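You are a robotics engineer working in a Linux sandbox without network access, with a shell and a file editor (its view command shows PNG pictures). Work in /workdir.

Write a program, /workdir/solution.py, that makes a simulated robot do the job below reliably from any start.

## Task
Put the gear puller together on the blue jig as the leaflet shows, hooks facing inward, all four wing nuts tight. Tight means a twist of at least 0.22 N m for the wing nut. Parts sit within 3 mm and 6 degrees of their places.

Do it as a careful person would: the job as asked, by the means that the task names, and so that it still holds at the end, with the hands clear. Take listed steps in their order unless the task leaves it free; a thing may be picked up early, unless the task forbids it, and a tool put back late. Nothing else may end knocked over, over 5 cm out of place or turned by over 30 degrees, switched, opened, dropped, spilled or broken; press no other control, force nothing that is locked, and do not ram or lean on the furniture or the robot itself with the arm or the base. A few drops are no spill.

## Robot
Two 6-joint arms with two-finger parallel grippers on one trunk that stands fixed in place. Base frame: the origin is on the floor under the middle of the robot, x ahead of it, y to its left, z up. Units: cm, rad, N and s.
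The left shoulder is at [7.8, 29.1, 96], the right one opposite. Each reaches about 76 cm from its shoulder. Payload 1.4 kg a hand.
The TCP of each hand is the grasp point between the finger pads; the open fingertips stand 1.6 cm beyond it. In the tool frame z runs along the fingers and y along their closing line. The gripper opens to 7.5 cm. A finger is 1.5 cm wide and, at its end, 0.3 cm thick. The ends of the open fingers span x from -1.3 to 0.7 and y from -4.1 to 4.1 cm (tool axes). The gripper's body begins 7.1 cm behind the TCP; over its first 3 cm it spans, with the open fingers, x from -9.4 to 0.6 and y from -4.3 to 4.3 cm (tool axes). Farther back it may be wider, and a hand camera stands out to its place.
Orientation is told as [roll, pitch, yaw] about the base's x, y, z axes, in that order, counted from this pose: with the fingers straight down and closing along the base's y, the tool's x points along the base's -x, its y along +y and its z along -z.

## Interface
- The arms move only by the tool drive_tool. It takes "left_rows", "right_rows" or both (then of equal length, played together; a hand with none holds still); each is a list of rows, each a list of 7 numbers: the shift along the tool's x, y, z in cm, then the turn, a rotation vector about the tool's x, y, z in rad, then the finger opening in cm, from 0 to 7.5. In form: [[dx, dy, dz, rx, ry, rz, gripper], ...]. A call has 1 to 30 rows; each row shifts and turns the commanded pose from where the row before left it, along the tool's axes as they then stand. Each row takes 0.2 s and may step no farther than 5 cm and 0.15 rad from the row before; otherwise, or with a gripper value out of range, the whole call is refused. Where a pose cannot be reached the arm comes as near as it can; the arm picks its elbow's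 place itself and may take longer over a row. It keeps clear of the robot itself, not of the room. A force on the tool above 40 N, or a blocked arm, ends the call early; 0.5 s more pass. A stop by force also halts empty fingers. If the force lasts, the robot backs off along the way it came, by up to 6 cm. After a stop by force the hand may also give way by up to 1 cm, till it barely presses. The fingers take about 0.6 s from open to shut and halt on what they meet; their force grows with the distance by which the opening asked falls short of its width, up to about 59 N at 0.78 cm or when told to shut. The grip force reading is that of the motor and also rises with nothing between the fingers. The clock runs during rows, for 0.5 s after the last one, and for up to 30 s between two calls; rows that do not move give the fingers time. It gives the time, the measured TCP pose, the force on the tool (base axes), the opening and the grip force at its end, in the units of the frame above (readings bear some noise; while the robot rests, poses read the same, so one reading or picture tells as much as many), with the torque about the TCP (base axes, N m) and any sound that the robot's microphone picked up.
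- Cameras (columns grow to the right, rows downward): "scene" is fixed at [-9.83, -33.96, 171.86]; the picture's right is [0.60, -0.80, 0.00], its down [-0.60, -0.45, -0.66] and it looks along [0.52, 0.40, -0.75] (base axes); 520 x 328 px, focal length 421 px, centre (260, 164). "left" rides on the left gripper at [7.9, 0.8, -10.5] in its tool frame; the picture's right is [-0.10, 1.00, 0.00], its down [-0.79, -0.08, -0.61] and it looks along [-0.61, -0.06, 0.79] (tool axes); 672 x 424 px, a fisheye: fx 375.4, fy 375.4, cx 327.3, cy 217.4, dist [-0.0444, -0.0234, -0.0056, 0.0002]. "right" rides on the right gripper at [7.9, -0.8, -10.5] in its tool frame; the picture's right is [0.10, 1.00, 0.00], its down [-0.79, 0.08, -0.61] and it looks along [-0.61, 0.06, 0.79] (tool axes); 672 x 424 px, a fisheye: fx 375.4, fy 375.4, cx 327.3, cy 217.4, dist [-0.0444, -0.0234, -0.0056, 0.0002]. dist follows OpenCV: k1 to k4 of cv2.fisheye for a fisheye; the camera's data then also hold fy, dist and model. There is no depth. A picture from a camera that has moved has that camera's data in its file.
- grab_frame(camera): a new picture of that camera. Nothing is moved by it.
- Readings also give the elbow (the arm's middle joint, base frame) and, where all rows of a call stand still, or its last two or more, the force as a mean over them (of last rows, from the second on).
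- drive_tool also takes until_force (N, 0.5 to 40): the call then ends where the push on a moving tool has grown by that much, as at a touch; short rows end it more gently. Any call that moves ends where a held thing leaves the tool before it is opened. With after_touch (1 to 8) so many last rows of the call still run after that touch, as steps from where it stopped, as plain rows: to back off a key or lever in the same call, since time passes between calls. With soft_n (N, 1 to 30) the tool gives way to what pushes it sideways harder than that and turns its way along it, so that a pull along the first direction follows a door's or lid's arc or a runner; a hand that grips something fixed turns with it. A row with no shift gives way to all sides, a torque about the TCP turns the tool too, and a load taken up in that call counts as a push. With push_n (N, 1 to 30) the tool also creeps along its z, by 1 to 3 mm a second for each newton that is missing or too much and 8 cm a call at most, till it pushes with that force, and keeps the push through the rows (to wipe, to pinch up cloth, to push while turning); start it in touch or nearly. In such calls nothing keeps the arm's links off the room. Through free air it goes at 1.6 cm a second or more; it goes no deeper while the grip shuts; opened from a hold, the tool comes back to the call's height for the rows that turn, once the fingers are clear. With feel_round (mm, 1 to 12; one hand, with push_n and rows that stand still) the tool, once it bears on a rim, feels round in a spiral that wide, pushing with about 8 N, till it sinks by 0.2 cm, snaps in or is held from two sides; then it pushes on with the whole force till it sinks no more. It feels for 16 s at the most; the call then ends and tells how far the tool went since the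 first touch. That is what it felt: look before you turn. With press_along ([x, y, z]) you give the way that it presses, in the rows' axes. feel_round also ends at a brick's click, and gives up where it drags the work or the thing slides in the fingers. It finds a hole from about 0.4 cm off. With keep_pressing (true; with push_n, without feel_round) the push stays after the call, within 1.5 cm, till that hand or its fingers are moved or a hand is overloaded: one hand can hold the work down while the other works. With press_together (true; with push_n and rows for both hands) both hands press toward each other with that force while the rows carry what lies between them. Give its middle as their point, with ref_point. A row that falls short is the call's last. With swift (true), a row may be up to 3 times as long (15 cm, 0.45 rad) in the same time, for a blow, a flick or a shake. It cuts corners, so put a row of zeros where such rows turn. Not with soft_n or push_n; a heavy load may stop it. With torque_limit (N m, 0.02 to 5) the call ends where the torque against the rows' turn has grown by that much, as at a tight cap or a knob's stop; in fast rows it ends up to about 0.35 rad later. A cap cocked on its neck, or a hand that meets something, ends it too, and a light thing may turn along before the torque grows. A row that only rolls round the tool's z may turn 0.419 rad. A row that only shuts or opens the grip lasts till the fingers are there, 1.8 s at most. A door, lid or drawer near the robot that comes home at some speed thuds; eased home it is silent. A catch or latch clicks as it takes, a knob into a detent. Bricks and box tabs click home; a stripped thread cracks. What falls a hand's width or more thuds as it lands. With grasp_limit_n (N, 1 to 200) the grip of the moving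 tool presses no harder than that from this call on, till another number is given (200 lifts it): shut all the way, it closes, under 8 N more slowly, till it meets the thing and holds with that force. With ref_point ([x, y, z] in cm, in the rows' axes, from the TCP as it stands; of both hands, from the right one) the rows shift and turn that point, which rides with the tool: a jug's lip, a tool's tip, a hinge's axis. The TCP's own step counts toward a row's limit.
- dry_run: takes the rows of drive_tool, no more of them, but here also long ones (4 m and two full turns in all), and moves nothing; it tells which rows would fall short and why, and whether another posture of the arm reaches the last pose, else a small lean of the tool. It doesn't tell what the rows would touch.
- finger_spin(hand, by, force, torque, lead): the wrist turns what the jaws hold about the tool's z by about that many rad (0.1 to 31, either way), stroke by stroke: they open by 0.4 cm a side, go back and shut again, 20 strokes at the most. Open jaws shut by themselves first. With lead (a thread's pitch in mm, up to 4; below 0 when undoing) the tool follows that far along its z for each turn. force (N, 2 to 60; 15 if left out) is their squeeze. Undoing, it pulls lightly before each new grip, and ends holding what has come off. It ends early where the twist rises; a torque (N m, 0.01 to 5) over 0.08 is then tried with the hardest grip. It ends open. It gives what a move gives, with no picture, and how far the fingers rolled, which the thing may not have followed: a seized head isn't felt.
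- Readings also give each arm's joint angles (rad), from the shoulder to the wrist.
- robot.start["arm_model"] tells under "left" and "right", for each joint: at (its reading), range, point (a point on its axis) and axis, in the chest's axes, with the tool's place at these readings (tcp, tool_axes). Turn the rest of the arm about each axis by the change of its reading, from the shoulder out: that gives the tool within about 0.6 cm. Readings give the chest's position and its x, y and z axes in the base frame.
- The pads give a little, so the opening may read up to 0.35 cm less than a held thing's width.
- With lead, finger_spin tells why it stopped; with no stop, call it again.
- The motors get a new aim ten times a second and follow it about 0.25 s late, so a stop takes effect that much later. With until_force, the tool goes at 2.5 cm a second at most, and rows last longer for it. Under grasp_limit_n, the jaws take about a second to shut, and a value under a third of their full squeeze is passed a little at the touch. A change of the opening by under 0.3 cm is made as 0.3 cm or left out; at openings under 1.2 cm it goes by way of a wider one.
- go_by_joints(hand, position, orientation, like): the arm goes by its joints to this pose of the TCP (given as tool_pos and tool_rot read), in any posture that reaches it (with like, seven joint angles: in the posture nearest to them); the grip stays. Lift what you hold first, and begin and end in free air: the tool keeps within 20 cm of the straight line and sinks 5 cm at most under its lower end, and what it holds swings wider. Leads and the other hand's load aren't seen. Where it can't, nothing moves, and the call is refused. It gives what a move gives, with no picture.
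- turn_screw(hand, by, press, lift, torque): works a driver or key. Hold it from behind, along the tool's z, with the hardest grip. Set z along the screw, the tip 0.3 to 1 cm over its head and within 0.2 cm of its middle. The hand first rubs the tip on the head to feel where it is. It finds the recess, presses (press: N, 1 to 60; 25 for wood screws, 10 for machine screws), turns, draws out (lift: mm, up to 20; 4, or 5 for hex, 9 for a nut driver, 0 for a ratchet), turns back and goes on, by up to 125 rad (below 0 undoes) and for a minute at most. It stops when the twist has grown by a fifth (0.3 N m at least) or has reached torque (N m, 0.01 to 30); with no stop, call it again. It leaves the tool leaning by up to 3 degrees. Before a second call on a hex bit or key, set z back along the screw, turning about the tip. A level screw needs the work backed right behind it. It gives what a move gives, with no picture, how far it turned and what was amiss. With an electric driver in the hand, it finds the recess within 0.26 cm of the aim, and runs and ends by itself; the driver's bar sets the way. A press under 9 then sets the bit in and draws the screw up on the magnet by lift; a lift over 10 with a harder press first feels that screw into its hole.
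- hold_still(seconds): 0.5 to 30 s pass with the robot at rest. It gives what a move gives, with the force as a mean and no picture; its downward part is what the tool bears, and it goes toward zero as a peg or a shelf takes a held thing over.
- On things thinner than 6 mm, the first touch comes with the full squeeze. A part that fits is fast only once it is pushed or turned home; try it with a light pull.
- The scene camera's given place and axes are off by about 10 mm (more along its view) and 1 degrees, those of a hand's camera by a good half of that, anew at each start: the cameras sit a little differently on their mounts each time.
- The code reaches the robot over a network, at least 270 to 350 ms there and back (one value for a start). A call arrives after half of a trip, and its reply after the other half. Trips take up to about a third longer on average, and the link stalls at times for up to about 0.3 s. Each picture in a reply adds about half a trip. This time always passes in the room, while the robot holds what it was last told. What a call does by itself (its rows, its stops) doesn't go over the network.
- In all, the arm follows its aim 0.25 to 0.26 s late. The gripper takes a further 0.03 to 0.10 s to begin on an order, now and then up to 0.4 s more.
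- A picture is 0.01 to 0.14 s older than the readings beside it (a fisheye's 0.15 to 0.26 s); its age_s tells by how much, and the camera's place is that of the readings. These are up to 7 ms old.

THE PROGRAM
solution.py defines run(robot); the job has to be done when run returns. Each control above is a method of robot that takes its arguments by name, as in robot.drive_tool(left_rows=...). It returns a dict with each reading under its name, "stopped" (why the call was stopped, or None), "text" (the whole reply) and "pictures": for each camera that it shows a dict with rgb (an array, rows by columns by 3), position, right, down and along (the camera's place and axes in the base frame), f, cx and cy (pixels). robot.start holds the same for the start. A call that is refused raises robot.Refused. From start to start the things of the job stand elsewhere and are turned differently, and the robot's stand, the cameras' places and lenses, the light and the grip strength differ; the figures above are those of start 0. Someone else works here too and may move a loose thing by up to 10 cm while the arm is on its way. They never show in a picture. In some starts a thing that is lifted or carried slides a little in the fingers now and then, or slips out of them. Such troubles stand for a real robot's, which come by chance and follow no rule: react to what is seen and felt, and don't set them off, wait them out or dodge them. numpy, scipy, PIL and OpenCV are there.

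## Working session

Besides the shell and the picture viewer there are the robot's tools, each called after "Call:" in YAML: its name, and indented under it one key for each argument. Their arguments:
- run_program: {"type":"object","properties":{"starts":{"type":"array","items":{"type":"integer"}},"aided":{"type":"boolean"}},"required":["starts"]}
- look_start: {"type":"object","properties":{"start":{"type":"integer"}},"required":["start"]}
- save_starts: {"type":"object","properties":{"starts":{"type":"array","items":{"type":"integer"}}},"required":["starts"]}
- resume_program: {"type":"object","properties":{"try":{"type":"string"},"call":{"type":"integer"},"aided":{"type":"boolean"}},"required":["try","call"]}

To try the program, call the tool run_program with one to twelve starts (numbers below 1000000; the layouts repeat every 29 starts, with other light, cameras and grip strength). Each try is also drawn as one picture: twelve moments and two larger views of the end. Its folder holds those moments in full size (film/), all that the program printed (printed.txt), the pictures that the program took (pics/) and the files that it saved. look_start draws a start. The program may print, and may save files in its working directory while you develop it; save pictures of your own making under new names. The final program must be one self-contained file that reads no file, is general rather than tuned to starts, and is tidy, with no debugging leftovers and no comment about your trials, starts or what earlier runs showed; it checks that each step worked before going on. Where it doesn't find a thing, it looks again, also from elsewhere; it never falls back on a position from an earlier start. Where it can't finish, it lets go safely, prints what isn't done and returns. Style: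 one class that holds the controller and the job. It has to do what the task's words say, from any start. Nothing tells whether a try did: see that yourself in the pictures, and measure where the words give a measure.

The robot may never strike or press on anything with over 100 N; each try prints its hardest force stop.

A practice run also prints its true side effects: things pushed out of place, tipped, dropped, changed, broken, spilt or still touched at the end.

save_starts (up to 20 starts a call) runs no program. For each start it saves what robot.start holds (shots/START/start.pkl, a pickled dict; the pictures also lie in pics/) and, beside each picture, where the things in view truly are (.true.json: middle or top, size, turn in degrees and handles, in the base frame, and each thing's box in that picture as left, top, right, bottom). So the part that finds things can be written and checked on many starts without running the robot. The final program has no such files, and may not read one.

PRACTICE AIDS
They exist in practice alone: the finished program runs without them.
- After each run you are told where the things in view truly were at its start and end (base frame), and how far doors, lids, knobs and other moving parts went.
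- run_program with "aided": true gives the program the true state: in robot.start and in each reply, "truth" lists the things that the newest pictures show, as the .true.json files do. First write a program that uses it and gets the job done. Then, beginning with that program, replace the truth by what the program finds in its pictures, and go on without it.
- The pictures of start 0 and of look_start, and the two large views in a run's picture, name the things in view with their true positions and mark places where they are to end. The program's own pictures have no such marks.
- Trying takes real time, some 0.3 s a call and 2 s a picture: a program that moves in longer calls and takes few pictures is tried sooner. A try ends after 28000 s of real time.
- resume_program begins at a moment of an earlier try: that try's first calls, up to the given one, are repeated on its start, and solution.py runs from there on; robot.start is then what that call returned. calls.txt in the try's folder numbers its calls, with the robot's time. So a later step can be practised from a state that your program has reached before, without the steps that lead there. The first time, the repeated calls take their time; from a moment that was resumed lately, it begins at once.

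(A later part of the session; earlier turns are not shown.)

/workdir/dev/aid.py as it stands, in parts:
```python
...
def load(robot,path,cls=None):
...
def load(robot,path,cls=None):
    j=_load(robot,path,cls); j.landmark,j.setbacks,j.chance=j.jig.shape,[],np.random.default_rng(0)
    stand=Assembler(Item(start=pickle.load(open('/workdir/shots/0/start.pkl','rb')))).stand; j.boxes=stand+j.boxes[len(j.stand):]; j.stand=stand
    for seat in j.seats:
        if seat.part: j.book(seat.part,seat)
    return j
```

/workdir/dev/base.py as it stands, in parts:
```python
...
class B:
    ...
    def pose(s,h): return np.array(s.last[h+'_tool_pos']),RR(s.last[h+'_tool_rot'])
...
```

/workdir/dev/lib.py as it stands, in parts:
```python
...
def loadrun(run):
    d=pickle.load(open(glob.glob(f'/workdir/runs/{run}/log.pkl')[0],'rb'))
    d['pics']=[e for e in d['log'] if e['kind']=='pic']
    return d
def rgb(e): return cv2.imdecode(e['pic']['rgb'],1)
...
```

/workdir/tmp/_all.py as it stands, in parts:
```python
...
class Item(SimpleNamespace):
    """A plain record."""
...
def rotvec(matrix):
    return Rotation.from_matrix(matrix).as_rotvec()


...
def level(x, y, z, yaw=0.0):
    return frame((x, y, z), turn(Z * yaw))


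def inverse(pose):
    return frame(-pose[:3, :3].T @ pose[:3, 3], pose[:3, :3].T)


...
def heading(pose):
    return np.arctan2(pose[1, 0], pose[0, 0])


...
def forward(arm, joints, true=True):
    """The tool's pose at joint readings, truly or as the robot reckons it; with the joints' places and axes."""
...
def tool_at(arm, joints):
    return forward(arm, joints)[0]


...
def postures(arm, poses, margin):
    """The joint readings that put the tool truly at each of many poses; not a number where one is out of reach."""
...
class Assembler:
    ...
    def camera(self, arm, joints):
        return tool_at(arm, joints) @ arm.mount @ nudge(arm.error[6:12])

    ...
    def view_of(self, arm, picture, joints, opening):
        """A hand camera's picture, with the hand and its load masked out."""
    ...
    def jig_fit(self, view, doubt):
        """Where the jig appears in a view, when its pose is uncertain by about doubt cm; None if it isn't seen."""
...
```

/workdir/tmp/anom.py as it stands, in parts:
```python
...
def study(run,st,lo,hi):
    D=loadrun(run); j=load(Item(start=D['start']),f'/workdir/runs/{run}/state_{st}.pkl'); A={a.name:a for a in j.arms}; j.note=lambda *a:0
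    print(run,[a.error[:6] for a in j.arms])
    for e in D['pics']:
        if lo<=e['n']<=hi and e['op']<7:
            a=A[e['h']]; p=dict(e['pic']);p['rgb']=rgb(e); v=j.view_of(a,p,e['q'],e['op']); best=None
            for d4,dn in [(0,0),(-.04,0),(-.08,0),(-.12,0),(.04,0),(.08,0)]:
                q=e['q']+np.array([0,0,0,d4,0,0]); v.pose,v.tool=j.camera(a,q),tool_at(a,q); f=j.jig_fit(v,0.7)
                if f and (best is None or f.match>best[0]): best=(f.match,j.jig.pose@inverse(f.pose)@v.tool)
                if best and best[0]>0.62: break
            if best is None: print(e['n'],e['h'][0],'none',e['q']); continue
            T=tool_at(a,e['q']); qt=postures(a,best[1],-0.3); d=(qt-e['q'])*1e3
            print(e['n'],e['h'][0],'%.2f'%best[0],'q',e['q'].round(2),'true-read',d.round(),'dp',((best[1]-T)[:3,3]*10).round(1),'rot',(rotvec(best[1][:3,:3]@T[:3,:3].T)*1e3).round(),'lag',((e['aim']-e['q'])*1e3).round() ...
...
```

```bash
cd /workdir; sed -i "s/if lo<=e\['n'\]<=hi and e\['op'\]<7:/if lo<=e['n']<=hi and e['op']<7 and e['q'][2]<0.62:/" tmp/anom.py; (for s in 32 29 51; do python3 tmp/anom.py 032_start$s s15 500 2000; done > tmp/o1.txt) & (for s in 39 33 48; do python3 tmp/anom.py 032_start$s s15 880 2000; done > tmp/o2.txt); wait; cat tmp/o1.txt tmp/o2.txt | sed 's/\.\( \|\]\)/\1/g; s/  */ /g'
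```

```text
032_start32 [array([-0.047, 0.019, 0.004, 0.031, 0.033, -0.015]), array([ 0.057, 0.012, -0.019, -0.091, -0.007, 0.053])]
501 l none [ 0.916 1.241 0.569 0.821 1.325 -0.379]
609 l none [ 0.386 1.283 0.382 1.307 1.069 -1.382]
637 l 0.60 q [ 0.38 1.25 0.42 1.27 1.04 -1.3 ] true-read [ 1 -72 204 -79 -2 -0] dp [-16.3 5 -16.2] rot [15 50 -1] lag [ -2 35 -32 53 -1 -2]
654 l 0.64 q [ 0.38 1.2 0.52 1.25 1.01 -1.31] true-read [ -0 -53 112 -56 -3 -1] dp [-5 1.4 -2.1] rot [-2 3 -1] lag [ -2 49 -61 44 -1 -2]
663 l 0.64 q [ 0.4 1.25 0.43 1.24 1.11 -1.2 ] true-read [ -0 -88 187 -96 -5 -0] dp [-7 1.9 -3.4] rot [-3 5 -1] lag [ 1 -28 -4 -19 4 9]
739 l 0.60 q [ 0.41 1.13 0.61 1.14 1.13 -1.06] true-read [ -4 -23 53 -24 -4 1] dp [-3 2.7 -2.3] rot [-1 8 4] lag [ -5 28 -18 27 -2 -3]
749 l 0.64 q [ 0.36 1.26 0.45 1.24 0.97 -1.3 ] true-read [ -1 -87 181 -91 -3 -1] dp [-7 2.3 -1.9] rot [-2 3 -0] lag [ 0 35 -27 28 -1 -1]
868 l 0.65 q [ 0.35 1.22 0.54 1.24 0.92 -1.35] true-read [ 0 -53 111 -59 -0 1] dp [-4.4 1.2 -1.6] rot [-1 -1 0] lag [ -1 32 -20 21 0 -2]
891 l 0.63 q [ 0.35 1.23 0.49 1.26 0.92 -1.36] true-read [ 1 -79 156 -82 1 1] dp [-5.6 1.3 -0 ] rot [ 0 -5 -0] lag [ -1 26 -24 25 0 -1]
927 l 0.65 q [ 0.26 1.17 0.58 1.46 0.95 -1.93] true-read [ -0 -20 47 -28 -2 -1] dp [-1.6 0.2 -2.1] rot [-2 -0 -0] lag [ -2 -32 18 63 -15 -10]
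1062 r 0.68 q [0.91 1.35 0.37 1.21 2.11 0.97] true-read [ -5 -195 409 -209 -4 -3] dp [ -7.9 -15.9 -5.2] rot [-4 6 -1] lag [ -5 -27 31 38 -2 -1]
032_start29 [array([ 0.01 , 0.005, -0.005, -0.012, 0.009, 0.027]), array([-0.019, 0.017, 0.006, -0.007, -0.054, -0.021])]
589 l 0.69 q [ 0.28 1.24 0.52 1.47 1.32 -1.84] true-read [ 1 29 -52 28 -2 1] dp [ 0.4 -0.9 -1.3] rot [-0 5 -0] lag [ 3 -1 -11 4 1 0]
599 l 0.67 q [ 0.29 1.19 0.51 1.45 1.32 -1.55] true-read [ 1 19 -31 18 -1 4] dp [-0.4 -0.5 -1.4] rot [1 7 3] lag [ 3 37 -30 26 -0 2]
608 l 0.66 q [ 0.29 1.17 0.59 1.4 1.31 -1.55] true-read [ 0 8 -10 4 -2 2] dp [ 0.1 -0.4 -1.4] rot [-1 3 2] lag [ 5 34 -46 33 3 1]
632 l 0.66 q [ 0.29 1.19 0.51 1.44 1.3 -1.55] true-read [-0 6 -5 4 -1 5] dp [-0.7 0.2 -1.7] rot [1 6 5] lag [-1 27 -7 18 1 1]
639 l 0.65 q [ 0.29 1.17 0.57 1.4 1.31 -1.52] true-read [ -2 14 -17 12 -3 2] dp [-0.8 0.5 -2.8] rot [-0 10 3] lag [ 2 23 -4 15 1 -1]
647 l 0.66 q [ 0.29 1.16 0.59 1.4 1.31 -1.51] true-read [ -1 11 -15 5 -4 3] dp [ 0.8 -0.4 -1.5] rot [-3 2 4] lag [ 1 26 -13 11 1 1]
658 l 0.65 q [ 0.29 1.15 0.61 1.37 1.32 -1.51] true-read [ -3 12 -17 7 -4 1] dp [ 0.8 0.7 -1.7] rot [-3 4 4] lag [ 0 26 -14 23 1 0]
975 r 0.71 q [1.03 1.21 0.52 1.16 2.07 1.07] true-read [ -2 21 -38 22 -4 -0] dp [ 0.8 0.1 -0.9] rot [-1 5 -1] lag [ -3 32 -57 43 -1 -2]
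032_start51 [array([ 0.038, 0.011, -0.01 , -0.059, -0.003, -0.01 ]), array([-0.04 , 0.006, 0 , 0.029, -0.02 , 0.029])]
032_start39 [array([ 0.006, 0.027, -0.007, -0.018, -0.034, -0.009]), array([ 0.009, 0.013, -0.005, 0.022, 0.092, -0.014])]
900 r 0.73 q [0.53 1.19 0.56 1.15 1.94 1.1 ] true-read [ -1 -10 23 -7 -0 -2] dp [-1.6 -1.8 -0.8] rot [-4 5 1] lag [ -5 37 -32 30 0 -4]
909 r 0.72 q [0.49 1.14 0.59 1.07 1.79 0.79] true-read [ -1 -17 36 -14 -0 -3] dp [-2.2 -1.9 -0.8] rot [-3 5 2] lag [ -5 33 -18 26 -0 -2]
948 r 0.73 q [0.49 1.17 0.52 1.14 1.8 0.83] true-read [ -1 -31 61 -28 -1 -4] dp [-2.6 -1.9 -0.1] rot [-2 3 4] lag [ -4 49 -55 41 1 -2]
983 r 0.70 q [0.53 1.24 0.42 1.23 1.97 1.15] true-read [ -1 -85 175 -88 1 -5] dp [-5.2 -3.9 -1.9] rot [-4 3 3] lag [ 0 30 -20 23 0 -3]
1015 r 0.69 q [0.53 1.28 0.44 1.16 1.97 1.13] true-read [ 1 -70 152 -82 1 -7] dp [-4.5 -2.2 -3.2] rot [-4 2 7] lag [ 2 -36 19 -24 -7 -8]
1043 r 0.69 q [0.53 1.22 0.44 1.17 1.93 1 ] true-read [ -4 -60 132 -57 0 -2] dp [-5.2 -5.7 -3.9] rot [-9 13 -2] lag [-4 2 17 0 -1 -3]
1059 r 0.71 q [0.49 1.14 0.6 1.04 1.74 0.65] true-read [ -1 -20 41 -20 -5 -9] dp [-2.1 -1.4 -0.7] rot [-0 4 8] lag [ 0 3 33 -7 -0 -4]
1073 r 0.63 q [0.53 1.28 0.39 1.2 1.94 1.04] true-read [ -3 -83 223 -95 -1 -10] dp [-12.4 -9.4 -15.9] rot [-26 41 6] lag [-2 22 8 49 -0 -4]
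1090 r 0.67 q [0.59 1.32 0.44 1.19 2.17 1.35] true-read [ -3 -85 181 -103 1 -15] dp [-3.7 -4.8 -2.8] rot [-5 2 9] lag [ -1 -12 -37 -5 1 -5]
1101 r 0.71 q [0.49 1.18 0.54 1.1 1.81 0.81] true-read [ 0 -34 71 -33 -3 -8] dp [-3.8 -1.6 -1.4] rot [-3 6 8] lag [ -1 42 -39 38 -0 -3]
1108 r 0.72 q [0.59 1.28 0.46 1.16 2.16 1.31] true-read [ -2 -72 148 -81 -0 -8] dp [-3 -3.6 -0.9] rot [-1 -1 4] lag [ -1 -16 54 -27 0 -6]
1115 r 0.70 q [0.49 1.16 0.58 1.06 1.78 0.77] true-read [ -3 -27 57 -29 -4 -8] dp [-1.9 -2.7 -1.1] rot [-0 4 5] lag [ 1 27 -1 17 -1 -1]
1125 r 0.69 q [0.58 1.31 0.42 1.2 2.11 1.27] true-read [ -4 -69 173 -70 -2 -8] dp [-9.4 -8.9 -9.9] rot [-21 33 3] lag [-2 19 -4 27 -1 -5]
032_start33 [array([-0.021, 0.023, -0.004, -0.007, -0.022, 0.055]), array([ 0.024, 0.024, -0.017, -0.044, 0.032, -0 ])]
1314 r none [ 0.075 1.194 0.609 1.426 1.446 -1.79 ]
1352 l none [ 0.763 1.24 0.585 0.916 1.232 -0.686]
032_start48 [array([-0 , 0.017, -0.003, 0.03 , 0.031, 0.054]), array([ 0.004, 0.014, -0.002, 0.009, -0.016, -0.057])]
```

```bash
cd /workdir; cat > tmp/anom3.py <<'EOF'
exec(open('/workdir/tmp/anom.py').read().split('def study')[0])
def study(run,st,jig,ns):
    D=loadrun(run); j=load(Item(start=D['start']),f'/workdir/runs/{run}/state_{st}.pkl'); A={a.name:a for a in j.arms}; j.note=lambda *a:0
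    J=level(*jig,75); print(run,'jig',j.jig.pose[:3,3],heading(j.jig.pose))
    for a in j.arms: print('   ',a.name,a.error[:6],'mount',a.error[6:12],'foot',a.error[12:])
    for e in D['pics']:
        if e['n'] in ns:
            a=A[e['h']]; p=dict(e['pic']);p['rgb']=rgb(e); v=j.view_of(a,p,e['q'],e['op']); best=None
            for d4,dn in [(0,0),(-.04,0),(-.08,0),(-.12,0),(.04,0),(.08,0)]:
                q=e['q']+np.array([0,0,0,d4,0,0]); v.pose,v.tool=j.camera(a,q),tool_at(a,q); f=j.jig_fit(v,0.7)
                if f and (best is None or f.match>best[0]): best=(f.match,J@inverse(f.pose)@v.tool)
                if best and best[0]>0.62: break
            if best is None: continue
            a0=Item(**{**vars(a),'error':np.zeros(18)}); R=forward(a,e['q'],False)[0]
            print(e['n'],e['h'][0],'read',e['q'].round(2),'real',postures(a0,best[1],-0.3).round(2),'dp',((best[1]-R)[:3,3]*10).round(1),'rot',(rotvec(best[1][:3,:3]@R[:3,:3].T)*1e3).round())
study('032_start42','s15',(42,0),(561,572,587,596,606,623,634,654,666,679))
study('032_start32','s15',(47,5),(637,654,663,739,749,868,891,927,1062))
study('032_start39','s15',(52,-10),(817,800,900,909,983,1015,1073,1090,1125))
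study('032_start29','s15',(47,15),(589,599,975))
EOF
python3 tmp/anom3.py | sed 's/\.\( \|\]\)/\1/g; s/  */ /g'
```

```text
032_start42 jig [41.271 0.785 75 ] 0.024041149307644404
 left [-0.019 0.012 0.012 0.051 0.014 0 ] mount [ 0.048 -0.174 0 -0.001 0.007 0.005] foot [ 0.017 0.024 -0.069 0.003 -0.018 0.001]
 right [ 0.022 0.014 0.004 -0.008 -0 -0.021] mount [0.427 0.214 0.144 0.002 0.007 0.001] foot [-0.017 -0.024 0.002 -0.002 -0.018 0.001]
561 r read [ 0.54 1.15 0.67 1.2 1.14 -1.27] real [ 0.54 1.15 0.69 1.18 1.15 -1.28] dp [ 2.1 1.2 -3.2] rot [ -2 -20 18]
572 r read [0.66 1.21 0.48 1.36 1.98 1.4 ] real [0.66 1.21 0.48 1.36 1.99 1.39] dp [-0.4 -0.7 -2.4] rot [-18 -1 15]
587 l read [ 0.54 1.2 0.43 1.3 1.11 -1.5 ] real [ 0.52 1.17 0.58 1.29 1.12 -1.51] dp [-11.9 23 -23.1] rot [62 69 11]
596 l read [ 0.56 0.93 0.81 1.13 1.32 -0.83] real [ 0.55 1 0.7 1.24 1.34 -0.85] dp [ 0.6 11 -6.7] rot [49 41 1]
606 l read [ 0.58 1.12 0.63 1.22 1.21 -1.28] real [ 0.57 1.18 0.53 1.33 1.23 -1.29] dp [-1.6 13.1 -5.7] rot [55 32 2]
623 l read [ 0.56 0.91 0.84 1.12 1.32 -0.83] real [ 0.55 0.98 0.74 1.22 1.33 -0.84] dp [ 0.6 11.1 -6.5] rot [48 38 2]
634 l read [ 0.58 1.22 0.44 1.32 1.22 -1.53] real [ 0.57 1.21 0.51 1.33 1.25 -1.54] dp [ -9.6 18.4 -18.1] rot [67 51 0]
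654 l read [ 0.6 1.25 0.44 1.32 1.29 -1.59] real [ 0.6 1.21 0.53 1.32 1.32 -1.61] dp [-7.4 16 -7.4] rot [54 29 -2]
666 l read [ 0.58 1.21 0.49 1.29 1.22 -1.26] real [ 0.57 1.22 0.49 1.34 1.24 -1.27] dp [-3.6 15.3 -5.1] rot [49 27 3]
679 l read [ 0.61 1.29 0.43 1.3 1.3 -1.2 ] real [ 0.6 1.25 0.53 1.29 1.33 -1.21] dp [-5.1 17.1 -5.5] rot [49 23 4]
032_start32 jig [47.475 7.812 75 ] 0.05601031469423066
 left [-0.047 0.019 0.004 0.031 0.033 -0.015] mount [-0.187 -0.295 -0.104 -0.006 -0.004 -0.001] foot [ 0.043 0.208 0.066 0.001 -0.022 0.003]
 right [ 0.057 0.012 -0.019 -0.091 -0.007 0.053] mount [ 0.209 -0.255 0.877 -0.007 0.003 0.005] foot [-0.043 -0.208 0.05 -0.003 -0.007 0.004]
637 l read [ 0.38 1.25 0.42 1.27 1.04 -1.3 ] real [ 0.39 1.3 0.38 1.35 1.08 -1.31] dp [-13.6 8.8 -18.6] rot [ 67 58 -15]
654 l read [ 0.38 1.2 0.52 1.25 1.01 -1.31] real [ 0.38 1.27 0.38 1.36 1.05 -1.32] dp [-2.6 4.5 -4.4] rot [ 48 12 -15]
663 l read [ 0.4 1.25 0.43 1.24 1.11 -1.2 ] real [ 0.41 1.31 0.33 1.32 1.15 -1.21] dp [-4.3 5.5 -5.6] rot [ 49 14 -13]
739 l read [ 0.41 1.13 0.61 1.14 1.13 -1.06] real [ 0.42 1.21 0.46 1.25 1.17 -1.08] dp [-0.3 6.2 -4.6] rot [51 16 -8]
749 l read [ 0.36 1.26 0.45 1.24 0.97 -1.3 ] real [ 0.36 1.29 0.4 1.3 1.01 -1.32] dp [-4.6 5.3 -4.6] rot [ 47 12 -13]
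868 l read [ 0.35 1.22 0.54 1.24 0.92 -1.35] real [ 0.35 1.27 0.43 1.33 0.96 -1.36] dp [-2.1 3.9 -4.3] rot [ 47 8 -13]
891 l read [ 0.35 1.23 0.49 1.26 0.92 -1.36] real [ 0.35 1.27 0.43 1.33 0.97 -1.38] dp [-3.4 4 -2.7] rot [ 48 5 -14]
927 l read [ 0.26 1.17 0.58 1.46 0.95 -1.93] real [ 0.27 1.27 0.39 1.59 0.99 -1.95] dp [-0.5 1.9 -3.3] rot [ 41 14 -22]
1062 r read [0.91 1.35 0.37 1.21 2.11 0.97] real [0.95 1.05 1 0.81 2.11 1.05] dp [-21.9 0.9 -2 ] rot [102 -62 -39]
032_start39 jig [ 51.862 -11.22 75 ] -0.01794528855875209
 left [ 0.006 0.027 -0.007 -0.018 -0.034 -0.009] mount [ 0.471 -0.602 -0.296 -0.005 0.002 -0.001] foot [ 0.001 -0.169 0.202 -0 -0.02 -0 ]
 right [ 0.009 0.013 -0.005 0.022 0.092 -0.014] mount [ 0.158 0.558 -1.04 -0.009 0.004 0.001] foot [-0.001 0.169 -0.11 0.001 -0.013 0.001]
800 r read [0.41 1.03 0.89 0.79 1.98 0.83] real [0.45 1.06 0.83 0.84 2.08 0.82] dp [-3 3.9 1.3] rot [-99 -15 4]
817 r read [0.44 0.93 1.11 0.56 2.03 0.75] real [0.47 0.95 1.08 0.6 2.13 0.74] dp [-3.9 3.4 1.1] rot [-97 -18 -6]
900 r read [0.53 1.19 0.56 1.15 1.94 1.1 ] real [0.56 1.3 0.36 1.27 2.04 1.09] dp [-0.7 0.6 1.2] rot [-100 -25 20]
909 r read [0.49 1.14 0.59 1.07 1.79 0.79] real [0.52 1.21 0.46 1.16 1.89 0.78] dp [-1.6 0.7 -0.6] rot [-99 -23 13]
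983 r read [0.53 1.24 0.42 1.23 1.97 1.15] real [0.56 1.26 0.39 1.27 2.07 1.13] dp [-4.5 -1.4 0.4] rot [-101 -27 22]
1015 r read [0.53 1.28 0.44 1.16 1.97 1.13] real [0.56 1.31 0.38 1.21 2.07 1.11] dp [-4 0.4 -1 ] rot [-101 -29 24]
1073 r read [0.53 1.28 0.39 1.2 1.94 1.04] real [0.56 1.29 0.43 1.21 2.03 1.02] dp [-11.7 -7.1 -13.9] rot [-122 10 24]
1090 r read [0.59 1.32 0.44 1.19 2.17 1.35] real [0.62 1.33 0.42 1.2 2.27 1.32] dp [-2.7 -1.6 2.4] rot [-101 -33 30]
1125 r read [0.58 1.31 0.42 1.2 2.11 1.27] real [0.61 1.35 0.37 1.27 2.2 1.25] dp [-8.4 -6.1 -5.6] rot [-118 -1 25]
032_start29 jig [47.29 14.814 75 ] -0.00827554303653997
 left [ 0.01 0.005 -0.005 -0.012 0.009 0.027] mount [-0.204 -0.102 0.55 0 0.005 0.003] foot [-0.012 0.202 -0.033 -0.001 -0.006 -0.001]
 right [-0.019 0.017 0.006 -0.007 -0.054 -0.021] mount [ 0.144 0.035 -0.905 -0.002 0.003 -0 ] foot [ 0.012 -0.202 0.071 -0.006 -0.021 -0.001]
589 l read [ 0.28 1.24 0.52 1.47 1.32 -1.84] real [ 0.29 1.21 0.58 1.42 1.33 -1.81] dp [-0.9 -0.4 -0.2] rot [ 8 -9 23]
599 l read [ 0.29 1.19 0.51 1.45 1.32 -1.55] real [ 0.29 1.15 0.59 1.4 1.33 -1.52] dp [-1.9 -0.3 -0.2] rot [ 8 -7 27]
975 r read [1.03 1.21 0.52 1.16 2.07 1.07] real [1.01 1.21 0.57 1.13 2.03 1.04] dp [ 1 -5.3 -8.1] rot [-4 38 18]
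```

```bash
cd /workdir; ls; wc -l src/*; cat dev/build.sh; cat src/a_geom.py
```

```text
__pycache__
dev
pics
runs
shots
solution.py
src
src_ctx3
src_ctx5
src_ctx6
src_ctx7a
src_ctx8a
start0
tmp
   417 src/a_geom.py
   209 src/b_shapes.py
   123 src/c_arm.py
   246 src/d_ctl.py
   119 src/e_cal.py
   192 src/e_see.py
    76 src/e_sur.py
   164 src/f_plan.py
    82 src/g_job.py
   231 src/h_place.py
   134 src/i_nut.py
    87 src/j_main.py
     4 src/z_run.py
  2084 total
#!/bin/bash
# usage: build.sh [experiment.py]
cd /workdir
if [ -n "$1" ]; then cat src/[a-y]_*.py dev/hooks.py dev/aid.py $1 > solution.py; else cat src/*.py > solution.py; fi
python3 -m py_compile solution.py && wc -l solution.py
"""Assembles the gear puller on its jig.  Lengths are in cm, angles in rad."""
from contextlib import suppress
from functools import cache, reduce
from itertools import compress, product, takewhile
from types import SimpleNamespace

import cv2
import numpy as np
from scipy import ndimage
from scipy.spatial import cKDTree
from scipy.spatial.transform import Rotation

X, Y, Z = np.eye(3)


class Item(SimpleNamespace):
    """A plain record."""
    __eq__, __ne__, __hash__ = object.__eq__, object.__ne__, object.__hash__


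# ---------------------------------------------------------------- frames

def turn(vector):
    """Rotation matrix of a rotation vector."""
    return cv2.Rodrigues(np.asarray(vector, float))[0]


def rotvec(matrix):
    return Rotation.from_matrix(matrix).as_rotvec()


def frame(place=(0, 0, 0), axes=np.eye(3)):
    pose = np.eye(4)
    pose[:3, :3], pose[:3, 3] = axes, place
    return pose


def level(x, y, z, yaw=0.0):
    return frame((x, y, z), turn(Z * yaw))


def inverse(pose):
    return frame(-pose[:3, :3].T @ pose[:3, 3], pose[:3, :3].T)


def carry(pose, points):
    """Points given in a frame, in the axes that the frame is given in; for many frames, the points of each."""
    if pose.ndim > 2:
        return points @ np.swapaxes(pose[..., :3, :3], -1, -2) + pose[..., None, :3, 3]
    return np.asarray(points, float) @ pose[:3, :3].T + pose[:3, 3]


def nudge(step):
    return frame(step[:3], turn(step[3:]))


def gap(start, end):
    """Shift and turn that lead from one pose to another, in the first one's axes."""
    relative = inverse(start) @ end
    return np.r_[relative[:3, 3], rotvec(relative[:3, :3])]


def heading(pose):
    return np.arctan2(pose[1, 0], pose[0, 0])


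def wrap(angle, period=2 * np.pi):
    return (angle + period / 2) % period - period / 2


def unit(vectors):
    return vectors / (np.linalg.norm(vectors, axis=-1, keepdims=True) + 1e-12)


# ---------------------------------------------------------------- solids

def ring(radius, x=0.0, y=0.0, corners=28, start=0.0):
    angles = start + np.arange(corners) * 2 * np.pi / corners
    return np.c_[x + radius * np.cos(angles), y + radius * np.sin(angles)]


def hexagon(across_flats, x=0.0, y=0.0):
    """A hexagon with two of its flats facing along x."""
    return ring(across_flats / np.sqrt(3), x, y, 6, np.pi / 6)


def rounded(length, width, radius=0.0, x=0.0, y=0.0):
    """A rectangle with round corners."""
    points = []
    for k, (sx, sy) in enumerate([(1, 1), (-1, 1), (-1, -1), (1, -1)]):
        for a in (k + np.linspace(0, 1, 7 if radius else 1)) * np.pi / 2:
            point = (x + sx * (length / 2 - radius) + radius * np.cos(a),
                     y + sy * (width / 2 - radius) + radius * np.sin(a))
            if not points or np.hypot(*np.subtract(point, points[-1])) > 1e-6:
                points.append(point)
    return np.array(points[:-1] if np.allclose(points[0], points[-1]) else points)


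def prism(outline, low, high, holes=(), pose=np.eye(4), step=0.2, foot=True, top=True, taper=1.0):
    """An extruded outline: points along its edges, each with the two faces that meet there."""
    edges = []
    corners = carry(pose, np.vstack([np.c_[outline, np.full(len(outline), low)], np.c_[outline * taper, np.full(len(outline), high)]]))
    for loop, outward, scale in [(outline, 1, taper)] + [(hole, -1, 1.0) for hole in holes]:
        under = np.c_[loop, np.full(len(loop), low)]
        over = np.c_[np.multiply(loop, scale), np.full(len(loop), high)]
        along, rising = np.roll(under, -1, 0) - under, over - under
        walls = unit(np.cross(along, rising)) * np.sign(np.cross(under, along)[:, 2].sum()) * outward
        for corner, side, up, wall, before in zip(under, along, rising, walls, np.roll(walls, 1, 0)):
            edges.append((corner + up, side * scale, wall, Z, top))
            edges.append((corner, side, wall, -Z, foot))
            edges.append((corner, up, wall, before, wall @ before < 0.75))
    rows = []
    for start, side, one, other, sharp in edges:
        length = np.linalg.norm(side)
        count = max(1, round(length / step))
        for t in (np.arange(count) + 0.5) / count:
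            rows.append(np.r_[carry(pose, start + t * side), pose[:3, :3] @ side / length,
                              pose[:3, :3] @ one, pose[:3, :3] @ other, sharp, length / count])
    outline = np.multiply(outline, min(taper, 1))
    corner, far = outline.min(0), outline.max(0)
    inside = np.zeros(np.ceil((far - corner)[::-1] * 25).astype(int) + 1, np.uint8)
    cv2.fillPoly(inside, [np.round((np.asarray(loop) - corner) * 25).astype(np.int32) for loop in [outline, *holes]], 1)
    inside = cv2.erode(inside, np.ones((3, 3), np.uint8), borderValue=0)
    cells = (np.argwhere(inside[::7, ::7])[:, ::-1] * 7 / 25 + corner)[:400 if inside.size < 60000 else 0]
    faces = carry(pose, np.c_[np.tile(cells, (2, 1)), np.repeat([low, high], len(cells))])
    return Item(edges=np.array(rows), faces=faces, corners=corners, into=inverse(pose), inside=inside.astype(bool),
                low=np.r_[corner, low + 0.03], high=np.r_[far, high - 0.03])


def placed(part, pose):
    """A prism that is moved to a pose."""
    ways = (part.edges[:, 3:12].reshape(-1, 3) @ pose[:3, :3].T).reshape(-1, 9)
    return Item(**dict(vars(part), edges=np.c_[carry(pose, part.edges[:, :3]), ways, part.edges[:, 12:]], faces=carry(pose, part.faces),
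                       corners=carry(pose, part.corners), into=part.into @ inverse(pose)))


def thin(points, spacing):
    return points[np.unique(np.floor(points / spacing + 0.37), axis=0, return_index=True)[1]]


def solid(*prisms):
    edges = np.vstack([part.edges for part in prisms])
    balls = [(*part.corners.mean(0), np.linalg.norm(part.corners - part.corners.mean(0), axis=1).max()) for part in prisms]
    return Item(prisms=prisms, balls=np.array(balls), points=edges[:, :3], along=edges[:, 3:6], one=edges[:, 6:9], other=edges[:, 9:12],
                sharp=edges[:, 12] > 0, length=edges[:, 13], radius=np.linalg.norm(edges[:, :3], axis=1).max(),
                cloud=thin(np.vstack([edges[:, :3], *[part.faces for part in prisms]]), 0.15))


def hidden(points, eye, things):
    """Which points lie behind or inside one of the things, given as (solid, pose)."""
    covered = np.zeros(len(points), bool)
    if not len(points):
        return covered
    middle = points.mean(0)
    sight, size = unit(eye - middle), np.linalg.norm(points - middle, axis=1).max()
    for shape, pose in things:
        apart = np.linalg.norm(np.cross(carry(pose, shape.balls[:, :3]) - middle, sight), axis=1)
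        back = inverse(pose)
        for part in compress(shape.prisms, apart < shape.balls[:, 3] + size):
            into = part.into @ back
            start = carry(into, points)
            way = carry(into, eye) - start
            way[np.abs(way) < 1e-9] = 1e-9
            a, b = (part.low - start) / way, (part.high - start) / way
            enter, leave = np.maximum(np.minimum(a, b).max(1), 0), np.minimum(np.maximum(a, b).min(1), 1)
            k = np.flatnonzero((enter < leave) & ~covered)
            if len(k):
                t = enter[k, None] + (leave - enter)[k, None] * np.linspace(0.02, 0.98, 8)
                cell = np.round((start[k, None, :2] + t[..., None] * way[k, None, :2] - part.low[:2]) * 25).astype(int)
                covered[k] = part.inside[cell[..., 1], cell[..., 0]].any(1)
    return covered


# ---------------------------------------------------------------- pictures

def project(lens, points):
    """Pixels of points given in the camera's axes."""
    x, y, z = np.moveaxis(points, -1, 0)
    r = np.hypot(x, y) + 1e-9
    angle = np.minimum(np.arctan2(r, z), 1.35)
    scale = lens.f * angle * np.polyval([*lens.dist[::-1], 1], angle ** 2) / r
    return np.stack([lens.cx + scale * x, lens.cy + scale * y], -1)


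def rays(lens, pixels):
    """Unit directions, in the camera's axes, of pixels."""
    flat = (np.asarray(pixels, float) - (lens.cx, lens.cy)) / lens.f
    r = np.linalg.norm(flat, axis=-1, keepdims=True) + 1e-9
    angles = np.linspace(0, 1.35, 400)
    angle = np.interp(r, angles * np.polyval(np.r_[lens.dist[::-1], 1], angles ** 2), angles)
    return np.concatenate([flat / r * np.sin(angle), np.cos(angle)], -1)


def pixels_of(view, points):
    return project(view.lens, carry(inverse(view.pose), points))


def ground(view, pixels, height):
    """Where the rays of pixels meet a level plane."""
    way = rays(view.lens, pixels) @ view.pose[:3, :3].T
    return view.pose[:3, 3] + way * ((height - view.pose[2, 3]) / np.minimum(way[..., 2:], -1e-3))


def sample(image, pixels, mode=cv2.INTER_LINEAR):
    """Values of an image at any array of pixels; zero outside it."""
    flat = pixels.reshape(-1, 2).astype(np.float32)
    padded = np.zeros((-(-max(len(flat), 1) // 1024) * 1024, 2), np.float32)
    padded[:len(flat)] = flat
    values = cv2.remap(image, padded.reshape(-1, 1024, 2), None, mode)
    return values.reshape(-1, *image.shape[2:])[:len(flat)].reshape(pixels.shape[:-1] + image.shape[2:])


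def colours(view):
    return cv2.GaussianBlur(view.rgb.astype(np.float32), (0, 0), 0.7) * view.white


def make_view(picture, pose):
    """A picture with its lens, its pose and the layers that edges are sought in."""
    lens = Item(f=picture['f'], cx=picture['cx'], cy=picture['cy'], dist=np.array(picture['dist']))
    view = Item(lens=lens, pose=pose, rgb=picture['rgb'], white=np.float32(1))
    red, green, blue = np.moveaxis(colours(view), -1, 0)
    grey = (red + green + blue) / 3
    layers = np.dstack([grey, cv2.GaussianBlur(red - blue, (0, 0), 0.6), cv2.GaussianBlur(green - (red + blue) / 2, (0, 0), 0.6)])
    view.layers, view.usable = np.int16(32 * layers), np.zeros(grey.shape, np.uint8)
    view.usable[4:-4, 4:-4] = 1
    rows, columns = np.indices(grey.shape)
    view.usable[np.hypot(columns - lens.cx, rows - lens.cy) > 0.93 * lens.f] = 0
    return view


def outline(view, shape, pose, others=()):
    """Which of a shape's edge points show in a view."""
    eye = view.pose[:3, 3]
    sight = carry(inverse(pose), eye) - shape.points
    one, other = np.sum(sight * shape.one, 1) > 0, np.sum(sight * shape.other, 1) > 0
    k = np.flatnonzero((one != other) | (one & shape.sharp))
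    k = k[sample(view.usable, pixels_of(view, carry(pose, shape.points[k])), cv2.INTER_NEAREST) > 0]
    return k[~hidden(carry(pose, shape.points[k]), eye, [(shape, pose), *others])]


def paint(mask, view, corners, value, border=0):
    """Paints the picture of a convex body, widened by a border of pixels."""
    corners = np.vstack([corners, (corners[:, None] + corners[::len(corners) // 9 + 1]).reshape(-1, 3) / 2])
    hull = cv2.convexHull(np.round(pixels_of(view, corners)).astype(np.int32))
    cv2.fillPoly(mask, [hull], value)
    cv2.polylines(mask, [hull], True, value, 2 * border + 1)


def across(view, points, along):
    """Pixels of edge points, the normals there, and how many pixels a cm of edge covers."""
    at = pixels_of(view, points)
    tangent = (pixels_of(view, points + 0.01 * along) - at) * 100
    scale = np.linalg.norm(tangent, axis=-1)
    return at, np.stack([tangent[..., 1], -tangent[..., 0]], -1) / (scale[..., None] + 1e-9), scale


def contrast(view, at, normals, offsets):
    """Edge strength, from 0 to 1, at offsets along the normals."""
    places = at[..., None, :] + normals[..., None, :] * offsets[:, None]
    ahead, behind = (sample(view.layers, places + side * normals[..., None, :]) / np.float32(32) for side in (0.8, -0.8))
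    change = np.linalg.norm(ahead - behind, axis=-1)
    return change / (change + 5 + 0.05 * (ahead[..., 0] + behind[..., 0])), change


def edge_offsets(view, points, along, reach):
    """Seeks the picture's edge across each edge point: pixels, normals, pixels per cm, offsets and strengths."""
    at, normals, scale = across(view, points, along)
    offsets = np.arange(-reach - 0.5, reach + 0.6, 0.5)
    strength, change = contrast(view, at, normals, offsets)
    peaks = (change[:, 1:-1] >= change[:, :-2]) & (change[:, 1:-1] > change[:, 2:])
    merit = peaks * strength[:, 1:-1] * np.exp(-0.5 * (offsets[1:-1] / reach) ** 2)
    k, best = np.arange(len(at)), merit.argmax(1) + 1
    before, top, after = change[k, best - 1], change[k, best], change[k, best + 1]
    found = offsets[best] + 0.25 * np.clip((before - after) / np.minimum(before - 2 * top + after, -1e-6), -1, 1)
    return at, normals, scale, found, (merit.max(1) > 0) * strength[k, best]


def settle(views, shape, pose, pivot, spread, others=(), reaches=(6, 4, 3, 2.5, 2.5)):
    """Moves a shape about a pivot frame till its edges lie on those of the pictures.

    spread tells how far the start may be off along and about the pivot's axes.  Gives the pose,
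    how uncertain it is, and the share of the edges that the pictures confirm.
    """
    spread, offset, moved = np.maximum(spread, 1e-6), inverse(pivot) @ pose, pivot
    steps = [np.eye(4)] + [nudge(step) for step in np.eye(6) * 1e-3]
    for number, reach in enumerate(reaches):
        if number % 2 == 0:
            visible = [(view, k) for view in views if len(k := outline(view, shape, moved @ offset, others)) >= 8]
        if not visible:
            return Item(pose=pose, match=0.0)
        columns = []
        for view, k in visible:
            points = np.array([carry(moved @ step @ offset, shape.points[k]) for step in steps])
            at, normals, scale, found, strength = edge_offsets(view, points[0], shape.along[k] @ (moved @ offset)[:3, :3].T, reach)
            slope = np.sum((pixels_of(view, points[1:]) - at) * normals, 2).T * 1e3 * spread
            columns.append((slope, found, strength, shape.length[k] * scale))
        slope, found, strength, span = map(np.concatenate, zip(*columns))
        prior, step = gap(pivot, moved) / spread, np.zeros(6)
        for width in (reach, 0.5 * reach, 0.3 * reach):
            weight = strength ** 2 * np.minimum(span, 6) / 4 / (1 + ((found - slope @ step) / width) ** 2) ** 2 / len(visible) ** 0.5
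            normal = (slope.T * weight) @ slope + np.eye(6)
            step = np.linalg.solve(normal, (slope.T * weight) @ found - prior)
        moved = moved @ nudge(step * spread)
    confirmed = np.clip(strength * 2.5 - 0.4, 0, 1) * np.exp(-0.5 * (found - slope @ step) ** 2)
    return Item(pose=moved @ offset, match=float(confirmed @ span / span.sum()), doubt=np.linalg.inv(normal) * np.outer(spread, spread))


def slide(view, shape, pose, reach, others=(), count=1):
    """The shifts of a shape across the line of sight, up to reach pixels, that suit the picture best."""
    k = outline(view, shape, pose, others)
    if len(k) < 8:
        return []
    k = k[np.unique(np.linspace(0, len(k) - 1, 220).astype(int))]
    points = carry(pose, shape.points[k])
    at, normals, scale = across(view, points, shape.along[k] @ pose[:3, :3].T)
    span = np.minimum(shape.length[k] * scale, 6)
    middle = points.mean(0)
    sight = middle - view.pose[:3, 3]
    sideways = unit(np.cross(sight, view.pose[:3, 1]))
    ways = np.array([sideways, unit(np.cross(sight, sideways))]) * np.linalg.norm(sight) / view.lens.f
    flow = np.stack([pixels_of(view, points + way) - at for way in ways])
    steps = np.arange(-reach, reach + 0.1, 1.5)
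    grid = np.stack(np.meshgrid(steps, steps, indexing='ij'), -1)
    strength = contrast(view, at + np.einsum('abk,knc->abnc', grid, flow), normals, np.zeros(1))[0][..., 0]
    score = strength @ span / span.sum()
    tops = np.argwhere(score == ndimage.maximum_filter(score, 5))
    tops = tops[np.argsort(-score[tuple(tops.T)])[:count]]
    return [frame(grid[a, b] @ ways) for a, b in tops]


def refit(views, shape, pose, pivot, spread, others, reach, turns):
    """The best fit of a lying shape that may be turned, and shifted by up to reach pixels of the first view."""
    fits = [Item(pose=pose, match=0.0)]
    for angle in turns:
        start = level(*pivot, angle) @ frame(-pivot) @ pose
        for shift in slide(views[0], shape, start, reach, others, 2):
            place = ground(views[0], pixels_of(views[0], pivot + shift[:3, 3]), pivot[2])
            fits.append(settle(views, shape, frame(place - pivot) @ start, frame(place), spread, others, (4, 3, 3, 2.5, 2.5)))
    return max(fits, key=lambda fit: fit.match)


# ---------------------------------------------------------------- the table from above

CELL = 0.4
CELLS = np.stack(np.meshgrid(np.arange(10, 95, CELL), np.arange(-95, 105, CELL), indexing='ij'), -1)


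def cell_of(points):
    """The index of the cells under points."""
    index = np.round((points[..., :2] - CELLS[0, 0]) / CELL).astype(int)
    return tuple(np.moveaxis(np.clip(index, 0, np.subtract(CELLS.shape[:2], 1)), -1, 0))


def disc(radius):
    return (np.hypot(*np.ogrid[-int(radius):int(radius) + 1, -int(radius):int(radius) + 1]) <= radius).astype(np.uint8)


def gather(views, verdicts, points, prior=1e-3):
    """The mean of the views' verdicts, which are pairs of pictures of a value and its weight, at points."""
    total, count = 0, prior
    for view, verdict in zip(views, verdicts):
        value, weight = np.moveaxis(sample(verdict, pixels_of(view, points)), -1, 0)
        weight = weight / (1 + (np.linalg.norm(points - view.pose[:3, 3], axis=-1) / 45) ** 6)
        total, count = total + weight * value, count + weight
    return (total / count).astype(np.float32)


def floor_plan(views, height, test):
    """The mean verdict of a colour test on each cell of a level plane."""
    verdicts = (np.dstack([test(colours(view)), view.usable]).astype(np.float32) for view in views)
    return gather(views, verdicts, np.dstack([CELLS, np.broadcast_to(height, CELLS.shape[:2])]))


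def inside(pose, size, places=CELLS):
    """Which places lie over or under a level rectangle."""
    return np.all(np.abs((places[..., :2] - pose[:2, 3]) @ pose[:2, :2]) < np.divide(size, 2), -1)


def best_patch(verdict, size, height):
    """The level pose of the rectangle whose verdict stands out most from that around it, and by how much."""
    options, cells = [], np.moveaxis(np.mgrid[-60:61, -60:61], 0, -1) * CELL
    for yaw in np.radians(range(-24, 25, 2)):
        core, wider = (inside(level(0, 0, 0, yaw), np.add(size, more), cells) for more in (0, 4))
        kernel = core / core.sum() - 0.5 * (wider & ~core) / (wider & ~core).sum()
        score = cv2.filter2D(verdict.astype(np.float32), -1, kernel, borderType=cv2.BORDER_CONSTANT)
        top = np.unravel_index(score.argmax(), score.shape)
        options.append((level(*CELLS[top], height, yaw), score[top] - 0.02 * abs(yaw)))
    return max(options, key=lambda option: option[1])


def best_line(verdict):
    """A level pose on the line, running about along y, over which a verdict adds up to most."""
    options = []
    for yaw in np.radians(np.arange(-12, 12.1, 0.5)):
        sums = np.bincount(np.round(CELLS @ (np.cos(yaw), np.sin(yaw)) / CELL + 100).astype(int).ravel(), verdict.ravel())
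        sums = ndimage.gaussian_filter1d(sums, 1)
        options.append((level(0, 0, 0, yaw) @ frame(X * (sums.argmax() - 100) * CELL), sums.max()))
    return max(options, key=lambda option: option[1])[0]


def tint(rgb):
    """About -0.4 on wood, 0 on steel, 0.7 on the jig's blue and below -1 on the yoke's red."""
    return np.log(rgb + 2) @ np.float32([-1.4, 1, 0.4])


def paleness(rgb):
    """Higher on the boards' light, yellow wood than on the table."""
    return np.log(rgb + 2) @ np.float32([-0.35, 1.1, -0.6])


def yellowness(rgb):
    """Higher on brass than on wood."""
    return np.log(rgb + 2) @ np.float32([0, 1, -1])


def jig_colour(rgb):
    return np.interp(tint(rgb), (-0.2, -0.1, 0.3, 0.4), (-0.6, 0, 0, 1)) - 0.4 * (rgb.min(-1) > 170)
```

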